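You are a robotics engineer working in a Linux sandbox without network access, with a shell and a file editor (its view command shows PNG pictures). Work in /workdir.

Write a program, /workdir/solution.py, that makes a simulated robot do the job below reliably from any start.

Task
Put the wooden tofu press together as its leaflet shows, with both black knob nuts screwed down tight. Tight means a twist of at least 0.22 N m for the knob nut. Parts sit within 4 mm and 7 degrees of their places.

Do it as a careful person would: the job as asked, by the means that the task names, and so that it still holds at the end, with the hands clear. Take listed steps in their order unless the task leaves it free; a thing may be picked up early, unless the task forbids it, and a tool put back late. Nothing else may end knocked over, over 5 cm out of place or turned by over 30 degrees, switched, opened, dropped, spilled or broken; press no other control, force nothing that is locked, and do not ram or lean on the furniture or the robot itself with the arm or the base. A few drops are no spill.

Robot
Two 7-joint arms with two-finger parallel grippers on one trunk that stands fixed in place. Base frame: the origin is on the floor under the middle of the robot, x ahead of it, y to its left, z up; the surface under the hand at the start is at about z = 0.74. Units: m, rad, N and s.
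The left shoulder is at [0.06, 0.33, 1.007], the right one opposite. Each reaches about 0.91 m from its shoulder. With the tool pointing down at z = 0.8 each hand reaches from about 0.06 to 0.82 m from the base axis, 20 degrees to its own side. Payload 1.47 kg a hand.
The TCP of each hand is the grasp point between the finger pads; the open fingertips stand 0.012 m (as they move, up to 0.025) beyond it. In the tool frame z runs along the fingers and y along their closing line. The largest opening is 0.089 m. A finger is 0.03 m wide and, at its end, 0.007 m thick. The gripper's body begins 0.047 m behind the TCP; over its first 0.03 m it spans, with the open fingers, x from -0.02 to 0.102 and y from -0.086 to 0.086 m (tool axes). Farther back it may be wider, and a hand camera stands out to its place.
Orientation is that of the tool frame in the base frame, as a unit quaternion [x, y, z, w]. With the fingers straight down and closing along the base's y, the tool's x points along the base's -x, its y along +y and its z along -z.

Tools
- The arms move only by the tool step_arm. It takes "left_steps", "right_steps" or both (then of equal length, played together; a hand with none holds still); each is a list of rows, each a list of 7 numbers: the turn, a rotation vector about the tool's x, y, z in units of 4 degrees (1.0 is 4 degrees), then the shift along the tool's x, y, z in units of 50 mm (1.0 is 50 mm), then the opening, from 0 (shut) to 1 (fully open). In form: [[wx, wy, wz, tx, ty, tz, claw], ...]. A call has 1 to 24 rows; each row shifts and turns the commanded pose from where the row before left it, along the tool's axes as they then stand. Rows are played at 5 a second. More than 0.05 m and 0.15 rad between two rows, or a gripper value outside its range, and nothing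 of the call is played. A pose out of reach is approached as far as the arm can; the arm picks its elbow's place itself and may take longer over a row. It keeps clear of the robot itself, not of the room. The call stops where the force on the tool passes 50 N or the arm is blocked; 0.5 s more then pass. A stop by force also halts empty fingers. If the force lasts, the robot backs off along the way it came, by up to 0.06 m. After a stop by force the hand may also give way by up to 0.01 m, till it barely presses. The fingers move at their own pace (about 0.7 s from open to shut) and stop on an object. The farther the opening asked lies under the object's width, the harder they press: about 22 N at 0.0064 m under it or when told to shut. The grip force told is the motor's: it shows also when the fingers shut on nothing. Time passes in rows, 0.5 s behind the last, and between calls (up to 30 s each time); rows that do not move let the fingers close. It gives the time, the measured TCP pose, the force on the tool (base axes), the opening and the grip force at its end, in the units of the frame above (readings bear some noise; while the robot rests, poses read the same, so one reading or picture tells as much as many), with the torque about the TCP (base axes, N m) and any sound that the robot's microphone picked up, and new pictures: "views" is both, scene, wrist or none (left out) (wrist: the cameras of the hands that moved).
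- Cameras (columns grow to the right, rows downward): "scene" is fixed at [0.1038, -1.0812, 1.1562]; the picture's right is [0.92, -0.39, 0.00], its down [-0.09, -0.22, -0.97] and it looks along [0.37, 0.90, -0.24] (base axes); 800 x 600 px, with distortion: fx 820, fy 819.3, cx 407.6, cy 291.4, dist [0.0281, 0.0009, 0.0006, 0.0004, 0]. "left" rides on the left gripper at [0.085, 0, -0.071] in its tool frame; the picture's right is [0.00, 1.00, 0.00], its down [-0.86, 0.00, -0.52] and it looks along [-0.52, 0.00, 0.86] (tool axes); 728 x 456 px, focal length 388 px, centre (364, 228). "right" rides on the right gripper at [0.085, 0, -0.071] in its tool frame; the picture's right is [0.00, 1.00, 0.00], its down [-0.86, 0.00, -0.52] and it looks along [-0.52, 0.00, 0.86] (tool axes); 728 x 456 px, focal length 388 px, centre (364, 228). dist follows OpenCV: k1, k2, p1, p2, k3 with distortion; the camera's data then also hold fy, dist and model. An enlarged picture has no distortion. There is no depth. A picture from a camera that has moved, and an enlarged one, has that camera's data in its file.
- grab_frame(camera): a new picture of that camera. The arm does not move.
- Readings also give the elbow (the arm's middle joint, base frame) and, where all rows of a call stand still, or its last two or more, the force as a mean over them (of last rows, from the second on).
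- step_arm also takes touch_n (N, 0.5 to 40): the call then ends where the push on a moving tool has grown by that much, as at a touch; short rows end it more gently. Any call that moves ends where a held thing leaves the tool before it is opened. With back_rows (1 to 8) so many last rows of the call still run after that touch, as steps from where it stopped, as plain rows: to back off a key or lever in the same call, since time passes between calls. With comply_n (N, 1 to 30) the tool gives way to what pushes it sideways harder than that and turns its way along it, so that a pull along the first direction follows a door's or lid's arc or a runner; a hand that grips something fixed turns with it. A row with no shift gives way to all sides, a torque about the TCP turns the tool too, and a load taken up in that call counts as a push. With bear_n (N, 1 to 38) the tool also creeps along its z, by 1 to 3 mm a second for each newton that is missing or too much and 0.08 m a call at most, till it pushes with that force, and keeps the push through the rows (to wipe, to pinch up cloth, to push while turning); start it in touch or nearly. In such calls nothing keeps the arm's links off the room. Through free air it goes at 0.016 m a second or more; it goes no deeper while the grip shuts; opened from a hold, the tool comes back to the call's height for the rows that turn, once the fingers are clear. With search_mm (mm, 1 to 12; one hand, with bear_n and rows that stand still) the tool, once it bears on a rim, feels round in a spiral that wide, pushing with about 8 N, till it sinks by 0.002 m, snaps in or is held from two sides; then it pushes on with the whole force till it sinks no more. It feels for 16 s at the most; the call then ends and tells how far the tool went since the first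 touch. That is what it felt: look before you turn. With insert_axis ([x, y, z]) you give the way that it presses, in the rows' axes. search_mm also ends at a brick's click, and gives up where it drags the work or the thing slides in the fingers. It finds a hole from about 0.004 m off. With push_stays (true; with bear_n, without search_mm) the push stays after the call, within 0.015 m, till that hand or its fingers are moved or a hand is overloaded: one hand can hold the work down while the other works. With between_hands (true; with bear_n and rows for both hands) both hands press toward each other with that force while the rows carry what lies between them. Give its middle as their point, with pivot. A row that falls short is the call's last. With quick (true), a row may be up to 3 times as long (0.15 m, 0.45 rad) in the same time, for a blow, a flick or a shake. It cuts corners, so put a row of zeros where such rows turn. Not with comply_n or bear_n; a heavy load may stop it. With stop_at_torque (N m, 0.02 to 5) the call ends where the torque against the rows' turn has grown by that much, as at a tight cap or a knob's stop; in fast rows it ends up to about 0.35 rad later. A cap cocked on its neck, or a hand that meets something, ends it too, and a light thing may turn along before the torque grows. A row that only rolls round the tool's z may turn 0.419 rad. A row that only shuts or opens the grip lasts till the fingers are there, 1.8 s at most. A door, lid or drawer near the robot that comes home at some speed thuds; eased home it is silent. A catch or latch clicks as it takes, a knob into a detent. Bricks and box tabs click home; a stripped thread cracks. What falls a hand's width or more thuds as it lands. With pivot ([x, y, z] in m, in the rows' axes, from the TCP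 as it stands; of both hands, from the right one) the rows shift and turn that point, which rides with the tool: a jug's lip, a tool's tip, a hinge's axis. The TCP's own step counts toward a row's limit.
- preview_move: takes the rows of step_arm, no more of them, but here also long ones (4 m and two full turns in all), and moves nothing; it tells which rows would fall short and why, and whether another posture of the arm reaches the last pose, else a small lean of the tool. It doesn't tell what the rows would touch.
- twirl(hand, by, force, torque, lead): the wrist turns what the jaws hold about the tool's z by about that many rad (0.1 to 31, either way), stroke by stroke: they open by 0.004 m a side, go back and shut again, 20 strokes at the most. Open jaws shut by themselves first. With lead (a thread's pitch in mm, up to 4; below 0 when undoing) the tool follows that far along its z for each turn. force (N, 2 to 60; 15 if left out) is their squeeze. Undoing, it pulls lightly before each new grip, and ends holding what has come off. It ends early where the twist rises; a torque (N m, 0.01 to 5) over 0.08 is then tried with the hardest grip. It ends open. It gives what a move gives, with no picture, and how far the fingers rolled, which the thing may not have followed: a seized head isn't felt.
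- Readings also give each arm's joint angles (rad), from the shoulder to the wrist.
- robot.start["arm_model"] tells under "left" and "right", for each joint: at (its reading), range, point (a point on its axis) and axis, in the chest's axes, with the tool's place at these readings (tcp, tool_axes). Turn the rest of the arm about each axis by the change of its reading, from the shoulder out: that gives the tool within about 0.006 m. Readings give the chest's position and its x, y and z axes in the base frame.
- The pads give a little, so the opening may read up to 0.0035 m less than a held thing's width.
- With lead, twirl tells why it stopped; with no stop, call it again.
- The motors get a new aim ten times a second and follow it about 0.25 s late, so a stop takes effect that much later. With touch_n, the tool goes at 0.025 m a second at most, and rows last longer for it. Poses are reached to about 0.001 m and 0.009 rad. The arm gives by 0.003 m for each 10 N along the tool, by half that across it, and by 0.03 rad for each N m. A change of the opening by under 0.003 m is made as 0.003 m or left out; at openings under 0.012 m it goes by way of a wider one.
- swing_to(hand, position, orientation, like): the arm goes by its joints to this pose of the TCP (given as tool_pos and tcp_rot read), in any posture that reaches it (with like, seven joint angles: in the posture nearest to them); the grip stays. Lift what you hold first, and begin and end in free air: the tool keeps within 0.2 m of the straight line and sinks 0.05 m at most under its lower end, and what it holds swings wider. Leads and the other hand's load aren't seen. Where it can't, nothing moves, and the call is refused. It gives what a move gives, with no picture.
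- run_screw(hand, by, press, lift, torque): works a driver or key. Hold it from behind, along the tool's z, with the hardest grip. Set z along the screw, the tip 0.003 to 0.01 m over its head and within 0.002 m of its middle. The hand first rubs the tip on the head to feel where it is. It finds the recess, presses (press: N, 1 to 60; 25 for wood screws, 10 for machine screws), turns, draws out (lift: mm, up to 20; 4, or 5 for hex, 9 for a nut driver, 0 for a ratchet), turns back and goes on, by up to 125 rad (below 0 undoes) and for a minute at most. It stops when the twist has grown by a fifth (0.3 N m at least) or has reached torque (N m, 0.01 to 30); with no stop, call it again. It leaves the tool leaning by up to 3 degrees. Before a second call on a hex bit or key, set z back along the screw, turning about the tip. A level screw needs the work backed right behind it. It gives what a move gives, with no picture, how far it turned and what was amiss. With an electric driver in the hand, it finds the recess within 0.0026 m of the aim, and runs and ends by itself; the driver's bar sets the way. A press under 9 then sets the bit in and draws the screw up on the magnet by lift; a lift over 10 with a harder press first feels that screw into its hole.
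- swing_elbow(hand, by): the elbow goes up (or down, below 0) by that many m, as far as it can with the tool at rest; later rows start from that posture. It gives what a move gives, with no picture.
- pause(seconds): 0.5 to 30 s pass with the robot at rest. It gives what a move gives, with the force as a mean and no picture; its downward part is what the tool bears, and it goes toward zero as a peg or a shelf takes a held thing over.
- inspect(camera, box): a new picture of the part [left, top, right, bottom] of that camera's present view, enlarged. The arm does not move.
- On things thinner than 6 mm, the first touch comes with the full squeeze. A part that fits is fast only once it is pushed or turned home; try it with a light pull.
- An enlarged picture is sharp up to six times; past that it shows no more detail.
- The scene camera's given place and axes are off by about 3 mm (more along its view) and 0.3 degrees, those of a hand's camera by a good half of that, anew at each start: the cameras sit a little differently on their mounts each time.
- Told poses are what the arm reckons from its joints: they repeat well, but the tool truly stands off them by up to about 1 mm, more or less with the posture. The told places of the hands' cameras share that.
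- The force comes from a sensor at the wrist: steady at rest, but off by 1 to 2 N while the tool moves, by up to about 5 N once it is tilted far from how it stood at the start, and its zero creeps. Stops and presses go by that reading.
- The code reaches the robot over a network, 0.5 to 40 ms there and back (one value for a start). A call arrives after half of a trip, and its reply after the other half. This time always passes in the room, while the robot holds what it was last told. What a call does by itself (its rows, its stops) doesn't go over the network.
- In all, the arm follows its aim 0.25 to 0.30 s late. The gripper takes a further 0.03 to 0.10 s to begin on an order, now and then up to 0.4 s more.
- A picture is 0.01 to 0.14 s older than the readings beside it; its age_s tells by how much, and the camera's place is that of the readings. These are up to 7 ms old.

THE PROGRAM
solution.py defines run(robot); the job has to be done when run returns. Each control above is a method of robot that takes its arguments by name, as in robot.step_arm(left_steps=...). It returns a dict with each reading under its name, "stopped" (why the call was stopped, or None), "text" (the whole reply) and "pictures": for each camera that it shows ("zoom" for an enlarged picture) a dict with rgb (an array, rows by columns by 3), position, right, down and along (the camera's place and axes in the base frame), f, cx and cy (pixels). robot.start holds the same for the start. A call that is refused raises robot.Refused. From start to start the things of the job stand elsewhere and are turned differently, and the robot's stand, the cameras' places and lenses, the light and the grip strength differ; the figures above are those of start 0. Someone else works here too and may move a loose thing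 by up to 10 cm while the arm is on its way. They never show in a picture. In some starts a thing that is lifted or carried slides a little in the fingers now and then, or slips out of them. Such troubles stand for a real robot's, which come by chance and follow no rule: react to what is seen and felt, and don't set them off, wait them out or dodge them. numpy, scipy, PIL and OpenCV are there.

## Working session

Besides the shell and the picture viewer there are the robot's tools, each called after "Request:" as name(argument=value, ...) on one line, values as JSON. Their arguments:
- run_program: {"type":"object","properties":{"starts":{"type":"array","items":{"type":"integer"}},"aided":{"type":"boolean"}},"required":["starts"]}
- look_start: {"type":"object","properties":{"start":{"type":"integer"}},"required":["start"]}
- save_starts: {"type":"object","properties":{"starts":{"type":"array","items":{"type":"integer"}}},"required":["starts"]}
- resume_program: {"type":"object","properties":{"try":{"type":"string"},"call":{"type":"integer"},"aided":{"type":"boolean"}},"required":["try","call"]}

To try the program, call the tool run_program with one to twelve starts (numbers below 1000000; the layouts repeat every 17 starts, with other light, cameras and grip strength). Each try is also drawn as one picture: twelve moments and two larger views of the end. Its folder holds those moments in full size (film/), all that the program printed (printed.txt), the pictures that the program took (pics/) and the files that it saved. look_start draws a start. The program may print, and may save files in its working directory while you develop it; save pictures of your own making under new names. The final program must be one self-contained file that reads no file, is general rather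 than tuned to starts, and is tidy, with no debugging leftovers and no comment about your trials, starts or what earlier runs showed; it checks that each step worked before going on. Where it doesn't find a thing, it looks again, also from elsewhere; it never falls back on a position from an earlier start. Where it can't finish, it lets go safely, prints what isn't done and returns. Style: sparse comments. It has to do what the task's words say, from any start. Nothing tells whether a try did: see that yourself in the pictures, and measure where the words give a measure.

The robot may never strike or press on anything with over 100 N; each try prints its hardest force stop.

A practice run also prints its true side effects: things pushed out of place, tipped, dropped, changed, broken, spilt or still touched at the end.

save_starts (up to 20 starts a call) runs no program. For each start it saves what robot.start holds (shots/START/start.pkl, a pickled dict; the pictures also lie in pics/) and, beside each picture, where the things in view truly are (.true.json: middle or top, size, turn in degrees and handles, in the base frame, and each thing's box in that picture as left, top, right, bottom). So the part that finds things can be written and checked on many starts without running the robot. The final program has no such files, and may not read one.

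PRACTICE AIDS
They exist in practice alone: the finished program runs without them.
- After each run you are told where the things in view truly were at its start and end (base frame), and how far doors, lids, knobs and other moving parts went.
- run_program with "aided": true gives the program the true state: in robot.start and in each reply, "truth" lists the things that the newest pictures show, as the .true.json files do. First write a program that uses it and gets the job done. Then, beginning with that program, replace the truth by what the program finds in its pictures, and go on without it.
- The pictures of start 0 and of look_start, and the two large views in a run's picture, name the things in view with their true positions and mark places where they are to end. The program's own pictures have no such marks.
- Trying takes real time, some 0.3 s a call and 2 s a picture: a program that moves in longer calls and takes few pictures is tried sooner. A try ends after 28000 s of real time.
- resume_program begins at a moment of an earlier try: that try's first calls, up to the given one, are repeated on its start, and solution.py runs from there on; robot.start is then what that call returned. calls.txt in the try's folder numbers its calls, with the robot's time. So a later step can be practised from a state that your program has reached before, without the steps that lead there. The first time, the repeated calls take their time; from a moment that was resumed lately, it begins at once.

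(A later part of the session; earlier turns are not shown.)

```bash
cd /workdir; wc -l src/*.py dev/*.py dev/*.sh; cat src/a_geometry.py src/b_parts.py
```

```text
   185 src/a_geometry.py
   231 src/b_parts.py
   121 src/c_fit.py
   165 src/d_find.py
   147 src/e_hand.py
   167 src/f_plan.py
   132 src/g_scene.py
    55 src/g_wrench.py
   340 src/h_job.py
    33 dev/bundle.py
    40 dev/common.py
     8 dev/crop.py
    20 dev/det.py
    26 dev/det2.py
    30 dev/edges.py
    17 dev/grid.py
   104 dev/hooks.py
    16 dev/layouts.py
    27 dev/meas.py
    11 dev/mont.py
    12 dev/mount.py
    31 dev/nutfit.py
     7 dev/nutfit2.py
    29 dev/nutfit3.py
     7 dev/pick.py
    27 dev/plan0.py
    25 dev/resid.py
     3 dev/show.py
    34 dev/stats.py
    24 dev/survey_job.py
    16 dev/t1.py
    10 dev/t2.py
    24 dev/t3.py
    15 dev/t4.py
    12 dev/top.py
    16 dev/truth.py
     9 dev/x.py
    37 dev/xlib.py
     2 dev/build.sh
     2 dev/log.sh
     2 dev/res.sh
  2219 total
"""Puts the wooden tofu press together as its leaflet shows and tightens both knob nuts."""
import copy
import itertools
from collections import namedtuple
from functools import lru_cache

import cv2
import numpy as np
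from scipy import fft, ndimage
from scipy.optimize import least_squares
from scipy.spatial import ConvexHull
from scipy.spatial.transform import Rotation

MM = 1e-3
DEG = np.pi / 180
TABLE = 0.74
X, Y, Z = np.eye(3)
norm = np.linalg.norm


class Trouble(Exception):
    pass


class Dropped(Trouble):
    pass


# ---------------------------------------------------------------- poses

def turn(vector):
    return cv2.Rodrigues(np.asarray(vector, float))[0]


def turn_vector(R):
    return Rotation.from_matrix(R).as_rotvec()


def pose(p=(0, 0, 0), R=np.eye(3)):
    T = np.eye(4)
    T[:3, :3], T[:3, 3] = R, p
    return T


def flat_pose(x, y, yaw, z=TABLE):
    return pose((x, y, z), turn(Z * yaw))


def inv(T):
    return pose(-T[:3, :3].T @ T[:3, 3], T[:3, :3].T)


def apply(T, P):
    return np.asarray(P) @ T[:3, :3].T + T[:3, 3]


def shifted(T, by):
    return pose(T[:3, 3] + by, T[:3, :3])


def nudge(six):
    return pose(six[:3], turn(six[3:]))


def yaw_of(T):
    return np.arctan2(T[1, 0], T[0, 0])


def wrap(angle):
    return (angle + np.pi) % (2 * np.pi) - np.pi


def unit(v):
    return v / (norm(v, axis=-1, keepdims=True) + 1e-12)


def dot(a, b):
    return (a * b).sum(-1)


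def between(A, B, step=0.035, turn_step=0.1):
    """Even steps from pose A, which is left out, to pose B."""
    shift, spin = B[:3, 3] - A[:3, 3], turn_vector(B[:3, :3] @ A[:3, :3].T)
    n = int(max(norm(shift) / step, norm(spin) / turn_step)) + 1
    return [pose(A[:3, 3] + s * shift, turn(s * spin) @ A[:3, :3]) for s in np.arange(1, n + 1) / n]


def swung(T, point, vector):
    """T turned about an axis through the point."""
    R = turn(vector)
    return pose(point - R @ point, R) @ T


def apart(A, B):
    """Distance and angle between two poses."""
    return norm(A[:3, 3] - B[:3, 3]), norm(turn_vector(A[:3, :3].T @ B[:3, :3]))


# ---------------------------------------------------------------- shapes

def rect(hx, hy, z, x=0, y=0):
    return np.array([(x - hx, y - hy, z), (x + hx, y - hy, z), (x + hx, y + hy, z), (x - hx, y + hy, z)], float)


def circle(r, z, x=0, y=0, n=24, lobes=0.0):
    a = np.arange(n) * 2 * np.pi / n
    r = r * (1 + lobes * np.sin(6 * a))
    return np.stack([x + r * np.cos(a), y + r * np.sin(a), np.full(n, float(z))], 1)


class Shape:
    """Convex solids and the edges that a picture shows of them. Built in mm, kept in m."""

    def __init__(self, pitch=2.0, grain=4.0):
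        self.pitch, self.grain = pitch, grain * MM
        self.solids, self.corners, self.tubes = [], [], []
        self.points, self.tangents, self.skin = np.zeros((0, 3)), np.zeros((0, 3)), np.zeros((0, 3))

    def solid(self, *corners):
        corners = np.vstack(corners) * MM
        hull = ConvexHull(corners)
        self.solids.append(np.unique(hull.equations.round(7), axis=0))
        self.corners.append(corners)
        skin = []
        for a, b, c in corners[hull.simplices]:
            n = int(max(norm(b - a), norm(c - a), norm(c - b)) / (0.75 * self.grain)) + 1
            i, j = np.nonzero(np.add.outer(np.arange(n + 1), np.arange(n + 1)) <= n)
            skin.append(a + np.outer(i / n, b - a) + np.outer(j / n, c - a))
        skin = np.vstack([corners, *skin])
        self.skin = np.vstack([self.skin, skin[np.unique((skin / self.grain).round(), axis=0, return_index=True)[1]]])

    def box(self, hx, hy, z0, z1, x=0, y=0):
        self.solid(rect(hx, hy, z0, x, y), rect(hx, hy, z1, x, y))

    def tube(self, r, z0, z1, x=0, y=0):
        self.solid(circle(r, z0, x, y), circle(r, z1, x, y))
        self.tubes.append(np.array([r, z0, z1, x, y]) * MM)

    def line(self, a, b):
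        a, b = np.array(a, float), np.array(b, float)
        n = max(1, round(norm(b - a) / self.pitch))
        self.points = np.vstack([self.points, (a + np.outer((np.arange(n) + 0.5) / n, b - a)) * MM])
        self.tangents = np.vstack([self.tangents, np.tile(unit(b - a), (n, 1))])

    def loop(self, corners):
        for a, b in zip(corners, np.roll(corners, -1, 0)):
            self.line(a, b)

    def ring(self, *args, **kwargs):
        points = circle(*args, **kwargs)
        self.points = np.vstack([self.points, points * MM])
        self.tangents = np.vstack([self.tangents, unit(np.roll(points, -1, 0) - np.roll(points, 1, 0))])

    def posts(self, hx, hy, z0, z1):
        for a, b in zip(rect(hx, hy, z0), rect(hx, hy, z1)):
            self.line(a, b)

    def edges(self, eye):
        """Edge points and their directions, with the outlines of round parts as seen from eye."""
        points, tangents = [self.points], [self.tangents]
        for r, z0, z1, x, y in self.tubes:
            away = np.hypot(eye[0] - x, eye[1] - y)
            if away > 1.5 * r:
                z = np.arange(z0 + MM, z1 - MM, self.pitch * MM)
                for side in (-1, 1):
                    a = np.arctan2(eye[1] - y, eye[0] - x) + side * np.arccos(r / away)
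                    points.append(np.outer(z, Z) + (x + r * np.cos(a), y + r * np.sin(a), 0))
                    tangents.append(np.tile(Z, (len(z), 1)))
        return np.vstack(points), np.vstack(tangents)

    def holds(self, points, grown):
        return any(((points @ faces[:, :3].T + faces[:, 3]).max(1) < grown).any() for faces in self.solids)

    def hides(self, eye, points, grown):
        """Which of the points the solids, grown by so much, hide from eye."""
        hidden = np.zeros(len(points), bool)
        rays = points - eye
        for faces in self.solids:
            outside = faces[:, :3] @ eye + faces[:, 3] - grown
            rate = rays @ faces[:, :3].T
            rate[np.abs(rate) < 1e-9] = 1e-9
            at = -outside / rate
            hidden |= np.where(rate < 0, at, 0).max(1) < np.minimum(np.where(rate > 0, at, 1).min(1), 1)
        return hidden

# The parts: origin in the middle of the underside, x along the part, z up.
BASE_TOP, SLOT_FLOOR, POCKET_FLOOR, ROD_TOP = 23, 13, 19, 143
SLOT_Y, GROOVE_X, ROD_X = 36, 65, 105
BAR_TOP, THREAD_PITCH = 122, 1.25
LEAFLET_LEAN = 31 * DEG


def base_shape():
    s = Shape(3)
    s.box(125, 60, 0, SLOT_FLOOR)
    s.box(56, 26, 0, POCKET_FLOOR)
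    s.loop(rect(125, 60, BASE_TOP))
    s.loop(rect(57, 27, BASE_TOP))
    s.posts(125, 60, 2, BASE_TOP)
    for k in (-1, 1):
        s.box(19.75, 60, 0, BASE_TOP, x=k * 105.25)
        s.box(125, 8, 0, BASE_TOP, y=k * 52)
        s.box(34, 28, 0, BASE_TOP, x=k * 91)
        s.box(57, 0.5, 0, BASE_TOP, y=k * 27.5)
        s.loop(rect(85.5, 8, BASE_TOP, y=k * (SLOT_Y + 0.1)))
        s.tube(4, BASE_TOP, ROD_TOP - 2, x=k * ROD_X)
        s.ring(3, ROD_TOP, x=k * ROD_X, n=16)
        s.solid(circle(4, ROD_TOP - 2, x=k * ROD_X), circle(3, ROD_TOP, x=k * ROD_X))
    return s


def drain_shape():
    s = Shape(2.5)
    s.box(55.5, 25.5, 0, 13)
    s.loop(rect(55.5, 25.5, 1))
    s.posts(55.5, 25.5, 2, 17)
    for i in range(-3, 4):
        s.box(5, 25.5, 13, 18, x=i * 16.7)
        s.loop(rect(4.6, 25.5, 18, x=i * 16.7))
    return s


def side_shape():
    """The grooves are in the face toward +y."""
    s = Shape(2.5)
    s.box(85, 4, 0, 62, y=-2)
    s.box(58.5, 6, 0, 62)
    s.line((-85, -6, 62), (85, -6, 62))
    s.line((-58, 6, 62), (58, 6, 62))
    s.loop(rect(85, 6, 1.5))
    s.posts(85, 6, 2, 62)
    for k in (-1, 1):
        s.box(6.75, 6, 0, 62, x=k * 78.25)
        s.line((k * 85, -6, 62), (k * 85, 6, 62))
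        s.line((k * 72, 6, 62), (k * 85, 6, 62))
        s.line((k * 59, 2, 62), (k * 71, 2, 62))
        for x, top in ((59.5, 58), (70.5, 72)):
            s.line((k * x, 6, 2), (k * x, 6, 59))
            s.line((k * top, 2, 62), (k * top, 6, 62))
    return s


def end_shape():
    s = Shape()
    s.solid(rect(32.3, 3.8, 0), rect(33.5, 5, 1.5), rect(33.5, 5, 50.5), rect(32.3, 3.8, 52))
    for z, shoulder in ((0, 1.5), (52, 50.5)):
        s.loop(rect(32.3, 3.8, z))
        s.loop(rect(33.5, 5, shoulder))
    s.posts(33.5, 5, 2, 50)
    return s


def lid_shape():
    s = Shape()
    s.box(58.5, 28.5, 0, 10)
    s.box(23.7, 10.7, 10, 39.6)
    s.tube(5, 40, 50)
    s.solid(circle(5, 50), circle(3, 54))
    s.loop(rect(58.5, 28.5, 10))
    s.loop(rect(58.5, 28.5, 1.2))
    s.loop(rect(23.7, 10.7, 39.6))
    s.posts(23.7, 10.7, 11, 39)
    s.posts(58.5, 28.5, 2, 10)
    s.ring(3, 54, n=12)
    return s


def block_shape():
    s = Shape(1.5)
    s.tube(19, 0, 26)
    for z, lip in ((0.6, 0), (25.4, 26)):
        s.ring(19, z, n=60)
        s.ring(7.1, lip)
        s.ring(5.6, abs(lip - 1.5))
    return s


def sleeve_shape():
    s = Shape()
    s.tube(10, 0, 81)
    for z, lip in ((0.6, 0), (80.4, 81)):
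        s.ring(10, z, n=40)
        s.ring(5.4, lip)
    return s


def bar_shape():
    s = Shape(3)
    s.box(122, 15, 0, 18)
    s.posts(121.8, 14.8, 1, 17)
    for z in (0.2, 17.8):
        s.loop(rect(121.8, 14.8, z))
    for z, k in itertools.product((0, 18), (-1, 1)):
        s.ring(5, z, x=k * ROD_X, n=20)
    return s


def nut_shape():
    """A knob with six lobes on a boss. It is held best across x or y, just beside its lobes."""
    s = Shape(1.5)
    s.solid(circle(15.4, 6.3), circle(15.4, 17), circle(14.5, 18))
    for angle in (15, 75, 135):
        s.solid(np.vstack([rect(16.7, 2, 6.3), rect(16.7, 2, 17)]) @ turn(Z * angle * DEG).T)
    s.tube(11, 0, 6.3)
    for r, z, n in ((15.3, 18, 72), (16.25, 17, 72), (16.25, 6.3, 72), (4.2, 18, 24)):
        s.ring(r, z, n=n, lobes=0.047)
    return s


def leaflet_shape():
    """The sheet's lower outline and its brown picture. Origin in the middle of the lower edge; it leans toward +y."""
    s = Shape(3)
    lean = turn(X * (np.pi / 2 - LEAFLET_LEAN)).T
    s.loop(rect(70.5, 33, 0, x=127.5, y=46) @ lean)
    for k in (-1, 1):
        s.line(k * 213 * X, k * 110 * X)
        s.line(k * 213 * X, (k * 213, 100, 0) @ lean)
    return s


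def leaflet_bulk():
    s = Shape()
    for y in range(0, 170, 10):
        s.corners.append(rect(215, 5, (y + 10) / np.tan(LEAFLET_LEAN), y=y + 5) * MM)
    return s


def rack_shape():
    """What the drying rack hides of a board that stands in it."""
    s = Shape(grain=50)
    s.box(95, 30, 0, 15)
    return s


def finger_tip(gap):
    return np.interp(gap, (0, 0.018, 0.036, 0.053, 0.07, 0.089), (0.0248, 0.025, 0.0242, 0.022, 0.0183, 0.012))


@lru_cache(None)
def fingers_shape(gap):
    s = Shape(grain=50)
    half, tip = gap / 2 / MM, finger_tip(gap) / MM
    for k in (-1, 1):
        s.box(15, 3.5, tip - 40, tip, y=k * (half + 3.5))
        s.box(15, 7, tip - 70, tip - 9, y=k * (half + 7))
    return s


@lru_cache(None)
def hand_shape(width, gap):
    """All that a hand takes up while its fingers go between gap and width."""
    s = Shape(grain=3)
    inner, outer, tip = width / 2 / MM + 3, gap / 2 / MM, finger_tip(width) / MM
    for k, (thick, z0, z1) in itertools.product((-1, 1), ((7, tip - 9, tip), (13, -12, tip - 9), (17, -30, -12))):
        s.box(15, (outer + thick - inner) / 2, z0, z1, y=k * (outer + thick + inner) / 2)
    s.grain = 6 * MM
    knuckle = 60 + 0.6 * outer
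    for k in (-1, 1):
        s.solid(rect(9, 7, -28, y=k * (outer + 10)), rect(9, 15, -55, y=k * (knuckle - 15)),
                rect(9, 15, -85, y=k * (knuckle - 15)))
    s.solid(rect(24, 50, -47), rect(24, 50, -70), rect(38, 50, -100))
    s.box(12, 17, -113, -76, x=-45)
    s.box(18, 19, -98, -61, x=91)
    s.box(25, 10, -120, -90, x=55)
    s.grain = 20 * MM
    s.solid(circle(52, -100, n=12), circle(62, -300, n=12))
    return s


def about(axis, degrees, middle=0.0):
    """A turn of a part about the point so many mm above its origin."""
    return swung(np.eye(4), middle * MM * Z, axis * degrees * DEG)


class Kind:
    """What is known of a part.

    floor: how high above the table it is laid out; body: half sizes and middle height of the box that the fingers
    take; pinches: the axes that they may close along; twins: poses that look and fit the same; seats: its places on
    the base; mouth: how far above its seat it first meets the press; rim: a touch farther than this from its middle
    means that it has landed on the rim there.
    """

    def __init__(self, name, shape, colour, count=1, floor=0, body=(0, 0, 0, 0), pinches=(Y,), folds=2, flips=False,
                 seats=(), mouth=0, rim=(np.inf, np.inf)):
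        self.name, self.shape, self.colour, self.count, self.floor = name, shape, colour, count, floor * MM
        self.half, self.middle, self.pinches = np.array(body[:3]) * MM, body[3] * MM * Z, pinches
        self.folds, self.round, self.mouth, self.rim = folds, folds > 6, mouth * MM, np.r_[rim, np.inf] * MM
        self.twins = [about(Z, 360 * k / folds) @ about(X, flip, body[3])
                      for k in range(folds) for flip in ((0, 180) if flips else (0,))]
        self.seats = [flat_pose(x * MM, y * MM, yaw * DEG, z * MM) for x, y, z, yaw in seats]


WOOD, DARK_WOOD, PALE_WOOD = (0.42, -0.01, -0.1), (0.33, -0.05, -0.42), (0.33, 0.04, 0.12)
WHITE, BLACK = (0.02, 0, 0.25), (-0.03, -0.01, -0.5)
BASE = Kind('base', base_shape(), WOOD)
DRAIN = Kind('drain board', drain_shape(), DARK_WOOD, body=(55.5, 25.5, 9, 9), pinches=(Y, Z),
             seats=[(0, 0, POCKET_FLOOR, 0)], mouth=4, rim=(28, 14))
SIDE = Kind('side board', side_shape(), PALE_WOOD, 2, floor=8, body=(85, 6, 31, 31), pinches=(Y, Z), folds=1,
            seats=[(0, -SLOT_Y, SLOT_FLOOR, 0), (0, SLOT_Y, SLOT_FLOOR, 180)], mouth=10, rim=(35, np.inf))
END = Kind('end board', end_shape(), PALE_WOOD, 2, floor=8, body=(33.5, 5, 26, 26), pinches=(Y, X, Z), flips=True,
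           seats=[(k * GROOVE_X, 0, BASE_TOP, 90) for k in (-1, 1)], mouth=52, rim=(12, np.inf))
LID = Kind('lid', lid_shape(), WOOD, body=(24, 11, 15, 25), pinches=(Y, X), seats=[(0, 0, 37, 0)], mouth=38,
           rim=(30, 15))
BLOCK = Kind('pressing block', block_shape(), DARK_WOOD, body=(19, 19, 13, 13), folds=24, flips=True,
             seats=[(0, 0, 77, 0)], mouth=14)
SLEEVE = Kind('sleeve', sleeve_shape(), WHITE, 2, floor=10, body=(10, 10, 40.5, 40.5), folds=24, flips=True,
              seats=[(k * ROD_X, 0, BASE_TOP, 0) for k in (-1, 1)], mouth=120)
BAR = Kind('cross bar', bar_shape(), DARK_WOOD, body=(122, 15, 9, 9), pinches=(Y, Z), flips=True,
           seats=[(0, 0, 104, 0)], mouth=39)
NUT = Kind('knob nut', nut_shape(), BLACK, 2, body=(16.4, 16.4, 6, 12), pinches=(Y, X), folds=6,
           seats=[(k * ROD_X, 0, 130, 0) for k in (-1, 1)], mouth=13)
LEAFLET = Kind('leaflet', leaflet_shape(), None, folds=1)
LEAFLET_BULK, RACK = leaflet_bulk(), rack_shape()
STEPS = (DRAIN, SIDE, END, LID, BLOCK, SLEEVE, BAR, NUT)
```

```bash
cd /workdir; cat src/c_fit.py src/d_find.py
```

```text
# ---------------------------------------------------------------- fitting shapes to pictures

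MOUNT = pose((0.085, 0, -0.071), np.array([(0, 1, 0), (-0.85617, 0, -0.51669), (-0.51669, 0, 0.85617)]).T)
WIDTH, HEIGHT = 728, 456
Fit = namedtuple('Fit', 'T score seen')


class View:
    """A picture from a hand's camera."""

    def __init__(self, picture, hand):
        self.hand, self.rgb = hand, picture['rgb']
        self.f, self.centre = picture['f'], np.array([picture['cx'] - 0.5, picture['cy'] - 0.5])
        U, _, Vt = np.linalg.svd(np.stack([picture['right'], picture['down'], picture['along']], 1))
        self.tool = pose(picture['position'], U @ Vt) @ inv(MOUNT)
        self.fingers = fingers_shape(round(hand.gap, 3))
        self.blurs = {}

    @property
    def camera(self):
        return self.tool @ self.hand.camera_fix @ MOUNT

    def from_tool(self):
        """The same picture with the tool's frame for the world."""
        view = copy.copy(self)
        view.tool = np.eye(4)
        return view

    def project(self, points):
        local = apply(inv(self.camera), points)
        depth = np.maximum(local[..., 2], 0.01)
        return self.centre + self.f * local[..., :2] / depth[..., None], depth

    def blurred(self, sigma):
        sigma = 2 ** (round(2 * np.log2(max(sigma, 1))) / 2)
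        if sigma not in self.blurs:
            self.blurs[sigma] = cv2.GaussianBlur(np.log(self.rgb.astype(np.float32) + 25), (0, 0), sigma)
        return self.blurs[sigma], sigma

    def shows(self, points, others=()):
        pixels, _ = self.project(points)
        shown = np.all((pixels > 3) & (pixels < np.array(self.rgb.shape[1::-1]) - 4), 1)
        for shape, T, grown in [(self.fingers, self.tool, 1.5 * MM)] + [(s, T, -0.3 * MM) for s, T in others]:
            local = inv(T)
            shown[shown] = ~shape.hides(apply(local, self.camera[:3, 3]), apply(local, points[shown]), grown)
        return shown


def sample(image, pixels):
    pixels = np.asarray(pixels, np.float32)
    return cv2.remap(image, pixels[..., 0], pixels[..., 1], cv2.INTER_LINEAR, borderMode=cv2.BORDER_REPLICATE)


def visible_edges(view, shape, T, others):
    points, tangents = shape.edges(apply(inv(T), view.camera[:3, 3]))
    shown = view.shows(apply(T, points), [(shape, T), *others])
    return points[shown], tangents[shown]


def edge_matches(view, T, points, tangents, reach, sharp):
    """Colour steps within reach of each edge point: offsets, strengths and how a nudge of T changes them."""
    pixels, depth = view.project(apply(T, points))
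    along = (view.project(apply(T, points + 1e-4 * tangents))[0] - pixels) / 1e-4
    scale = view.f / depth
    keep = norm(along, axis=1) > 0.25 * scale
    if not keep.any():
        return None
    points, pixels, along, scale = points[keep], pixels[keep], unit(along[keep]), scale[keep]
    normal = along[:, ::-1] * (1, -1)
    span, n = np.maximum(reach * scale, 3), 32 if sharp else 16
    image, sigma = view.blurred(1 if sharp else np.median(span) / 7)
    steps = np.arange(-n, n + 1) / n
    line = pixels[:, None] + normal[:, None] * (span[:, None] * steps)[..., None]
    colour = sum(sample(image, line + (along * k * 0.5 * MM * scale[:, None])[:, None]) for k in (-1, 0, 1)) / 3
    slope = norm(colour[:, 2:] - colour[:, :-2], axis=2) * (0.5 * n * max(sigma, 1.3) / span)[:, None]
    before, here, after = slope[:, :-2], slope[:, 1:-1], slope[:, 2:]
    peak = (here > before) & (here >= after)
    part = np.where(peak, 0.5 * (before - after) / np.minimum(before - 2 * here + after, -1e-9), 0)
    offsets = (steps[2:-2] + part / n) * (span / scale)[:, None]
    strengths = peak * here ** 2 / (here ** 2 + 0.04 ** 2)
    best = np.argsort(-strengths, axis=1)[:, :6]
    moves = [view.project(apply(T @ nudge(1e-5 * e), points))[0] - pixels for e in np.eye(6)]
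    rates = np.stack([(move * normal).sum(1) / scale for move in moves], 1) / 1e-5
    return np.take_along_axis(offsets, best, 1), np.take_along_axis(strengths, best, 1), rates, 1 / scale


def fit(shape, T, views, others, loose, reaches=(5, 2.5, 1.2), scan=0, guess=None):
    """The pose near T that lays the shape's edges on those in the pictures.

    loose: spread of T in its own axes. reaches: how far each round looks for edges, in mm. scan: a further round
    tries shifts of up to so many mm, which tells the shape's edges from others that run beside them.
    """
    start, loose, T = T, np.array(loose), T if guess is None else guess
    rounds = [(reach, False) for reach in reaches] + [(scan, True), (0.7, False), (0.35, False)] * (scan > 0)
    for reach, wide in rounds:
        reach *= MM
        found = [edge_matches(v, T, *visible_edges(v, shape, T, others), reach, wide) for v in views]
        found = [f for f in found if f is not None]
        if not found:
            return Fit(start, 0.0, 0)
        offsets, strengths, rates, pixel = map(np.concatenate, zip(*found))
        rates = rates * loose
        so_far = np.r_[(inv(start) @ T)[:3, 3], turn_vector(start[:3, :3].T @ T[:3, :3])] / loose
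        tries, sigmas = np.zeros((1, 6)), reach * np.array([0.6, 0.5, 0.4, 0.3, 0.25, 0.2, 0.2])
        if wide:
            ways = np.vstack([np.linalg.svd(rates.T @ rates)[2], np.eye(6)])
            ways /= np.abs(ways @ rates.T).max(1, keepdims=True) + 1e-9
            tries = np.vstack([tries, *(ways * by for by in np.arange(0.25 * MM - reach, reach, 0.5 * MM))])
            tries, sigmas = tries[norm(tries + so_far, axis=1) < norm(so_far) + 5], np.array([0.4, 0.3, 0.2, 0.2]) * MM
        for sigma in sigmas:
            sigma = np.maximum(sigma, 0.6 * pixel)
            w = strengths * np.exp(-0.5 * np.square((offsets - (tries @ rates.T)[..., None]) / sigma[:, None]))
            total = w.sum(2)
            target = (w * offsets).sum(2) / (total + 1e-9)
            trust = total / (total + 0.3) / (2 * sigma) ** 2
            weight = rates.T @ (rates * trust[..., None]) + np.eye(6)
            tries = np.linalg.solve(weight, ((trust * target) @ rates - so_far)[..., None])[..., 0]
        best = tries[np.argmax(np.log(w.max(2) + 0.3).sum(1) / 4 - np.square(tries + so_far).sum(1) / 2)]
        T = T @ nudge(best * loose)
    near = np.abs(offsets - (rates @ best)[:, None]) < np.maximum(reach / 2, 0.8 * pixel)[:, None]
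    return Fit(T, float((strengths * near).max(1).mean()), len(offsets))
# ---------------------------------------------------------------- searching the table

class Grid:
    """A patch of the table, seen from straight above: rows along x, columns along y."""

    def __init__(self, x0, x1, y0, y1, step=2 * MM):
        self.corner, self.step = np.array([x0, y0]), step
        self.size = (int((x1 - x0) / step), int((y1 - y0) / step))

    def points(self, z):
        xy = np.moveaxis(np.indices(self.size), 0, -1) * self.step + self.corner
        return np.dstack([xy, np.full(self.size, z)])

    def cells(self, points):
        cells = np.rint((points[..., :2] - self.corner) / self.step).astype(int)
        return np.clip(cells[..., 0], 0, self.size[0] - 1), np.clip(cells[..., 1], 0, self.size[1] - 1)

    def warp(self, view, z, others=(), grown=0):
        """The picture laid on the level z, and where it holds."""
        pixels, depth = view.project(self.points(z))
        image = view.blurred(0.5 * self.step * view.f / np.median(depth))[0]
        covered = cover(view, [(view.fingers, view.tool)], 14 * view.f / 388) | cover(view, others, grown)
        covered[:2], covered[-2:], covered[:, :2], covered[:, -2:] = 1, 1, 1, 1
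        return sample(image, pixels), (sample(covered, pixels) == 0) & (depth > 0.02)


def cover(view, shapes, grown):
    mask = np.zeros(view.rgb.shape[:2], np.uint8)
    for shape, T in shapes:
        for corners in shape.corners:
            outline = cv2.convexHull(view.project(apply(T, corners))[0].clip(-9999, 9999).astype(np.int32))
            cv2.fillConvexPoly(mask, outline, 1)
            cv2.polylines(mask, [outline], True, 1, int(2 * grown) + 1)
    return mask


WORK = Grid(0.24, 1.0, -0.54, 0.62)


def tints(colours):
    r, g, b = np.moveaxis(colours, -1, 0)
    return np.stack([r - b, g - (r + b) / 2, (r + g + b) / 3], -1)


def table_tint(views):
    """The table's colour in one camera: the commonest near-grey on its top."""
    patch = Grid(0.38, 0.76, -0.33, 0.42, 0.01)
    seen = np.vstack([tints(image[valid]) for image, valid in (patch.warp(v, TABLE) for v in views)])
    seen = seen[np.abs(seen[:, 0]) < 0.2]
    return np.median(seen[norm(seen[:, :2] - np.median(seen[:, :2], 0), axis=1) < 0.05], 0)


def likeness(tint, colour):
    spread = (0.17, 0.05, 0.45) if colour[0] > 0.1 else (0.09, 0.05, 0.4)
    return np.exp(-0.5 * np.square((tint - colour) / spread).sum(-1)).astype(np.float32)


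def top_points(shape, T):
    """Points on the shape's upper skin that lie clear of its edges."""
    eye = apply(inv(T), T[:3, 3] + 2 * Z)
    points = shape.skin[~shape.hides(eye, shape.skin + 0.5 * MM * unit(eye), 0.2 * MM)]
    clear = norm(points[:, None] - shape.edges(eye)[0][None], axis=2).min(1) > 1.2 * MM
    return apply(T, points[clear])


def colour_match(kind, T, views, others):
    found, top = [0.0], top_points(kind.shape, T)
    for view in views:
        points = top[view.shows(top, [(kind.shape, T), *others])]
        if len(points) > 0.3 * len(top):
            tint = tints(sample(view.blurred(1)[0], view.project(points)[0][None])[0]) - view.hand.table_tint
            found.append(likeness(tint, kind.colour).mean())
    return float(np.mean(sorted(found)[len(found) // 2:]))


def bare_round(shape, T, views, others):
    """The share of the shape's surroundings that is bare table or a green holder."""
    found = [0.0]
    for view in views:
        scale = view.f / view.project(T[:3, 3])[1]
        ring = cover(view, [(shape, T)], 8 * MM * scale) > cover(view, [(shape, T)], 3 * MM * scale)
        if ring.sum() > 200:
            ring &= cover(view, [(view.fingers, view.tool), *others], 3) == 0
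            red, green, _ = (tints(view.blurred(1)[0][ring]) - view.hand.table_tint).T
            found += list((np.abs(red) < 0.16) & (np.abs(green) < 0.05) | (red < 0.05) & (green > 0.05))
    return float(np.mean(found))


class Search:
    """Slides a shape's level edges over the pictures, laid on the heights of those edges."""

    def __init__(self, views, grid, others=()):
        self.views, self.grid, self.others, self.levels = views, grid, others, {}
        self.padded = [fft.next_fast_len(n + 70) for n in grid.size]

    def level(self, z):
        key = round(z / (2 * MM))
        if key not in self.levels:
            edges, count, seen = 0, 0, []
            for view in self.views:
                image, valid = self.grid.warp(view, key * 2 * MM, self.others, 1)
                valid = ndimage.binary_erosion(valid)
                slope = np.gradient(image, axis=0) + 1j * np.gradient(image, axis=1)
                edges = edges + valid * np.square(slope).sum(2) / (np.square(np.abs(slope)).sum(2) + 0.06 ** 2)
                count = count + valid
                seen.append((tints(image) - view.hand.table_tint, valid))
            count = count + 0.3
            self.levels[key] = fft.fft2((edges / count).astype(np.complex64), self.padded), seen, count
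        return self.levels[key]

    def spectrum(self, points, values):
        plane = np.zeros(self.padded, np.complex64)
        at = points[:, :2] / self.grid.step
        low = np.floor(at).astype(int)
        for corner in itertools.product((0, 1), repeat=2):
            share = np.prod(1 - np.abs(at - low - corner), 1)
            np.add.at(plane, tuple(((low + corner) % self.padded).T), values * share)
        return np.conj(fft.fft2(plane))

    def best(self, kind, rest, yaws, count):
        """The likeliest poses among rest, turned by one of the yaws and slid along the table."""
        eye = apply(inv(rest), rest[:3, 3] + 2 * Z)
        points, tangents = kind.shape.edges(eye)
        shown = ~kind.shape.hides(eye, points, -0.05 * MM)
        points, tangents = apply(rest, points[shown]), tangents[shown] @ rest[:3, :3].T
        left = np.abs(tangents[:, 2]) < 0.3
        layers = []
        while left.any() and len(layers) < (1 if kind.colour else 3):
            near = (np.abs(points[:, 2, None] - points[:, 2]) < 2 * MM) & left
            layers.append(near[np.argmax(left * near.sum(1) * (1 + 20 * (points[:, 2] - rest[2, 3])))])
            left &= ~layers[-1]
        levels = [self.level(points[layer, 2].mean()) for layer in layers]
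        if kind.colour:
            face = top_points(kind.shape, rest)
            face = face[face[:, 2] > points[layers[0], 2].mean() - 3 * MM]
            _, seen, number = levels[0]
            colour = fft.fft2(sum(likeness(tint, kind.colour) * valid for tint, valid in seen) / number, self.padded)
        top, top_yaw = np.full(self.grid.size, -1.0), np.zeros(self.grid.size)
        for yaw in yaws:
            R = turn(Z * yaw)
            along = tangents @ R.T
            across = -np.square(along[:, 0] + 1j * along[:, 1]) / np.sum(layers)
            total = sum(level[0] * self.spectrum(points[k] @ R.T, across[k]) for level, k in zip(levels, layers))
            if kind.colour and len(face):
                total = total + 0.5 * colour * self.spectrum(face @ R.T, 1 / len(face))
            score = fft.ifft2(total).real[:self.grid.size[0], :self.grid.size[1]]
            top_yaw[score > top] = yaw
            top = np.maximum(top, score)
        peaks = np.argwhere(top == ndimage.maximum_filter(top, 9))
        peaks = peaks[np.argsort(-top[tuple(peaks.T)])[:count]]
        return [(top[i, j], flat_pose(*(self.grid.corner + self.grid.step * np.array([i, j])), top_yaw[i, j], 0) @ rest)
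                for i, j in peaks]


def yaw_range(kind, upright=True):
    size = np.abs(kind.shape.points[:, :2] if upright else kind.shape.points).max()
    whole = 2 * np.pi / (kind.folds if upright else 1)
    return np.linspace(0, whole, 1 if kind.round and upright else int(whole * size / (4 * MM)) + 2, endpoint=False)


def resting(T, sway=1.5 * MM, tilt=0.002):
    """Spread of a pose that is free to slide and turn on the table, in its own axes."""
    up = np.abs(T[2, :3])
    return np.r_[np.where(up > 0.7, sway, 0.02), np.where(up > 0.7, 0.5, tilt)]
```

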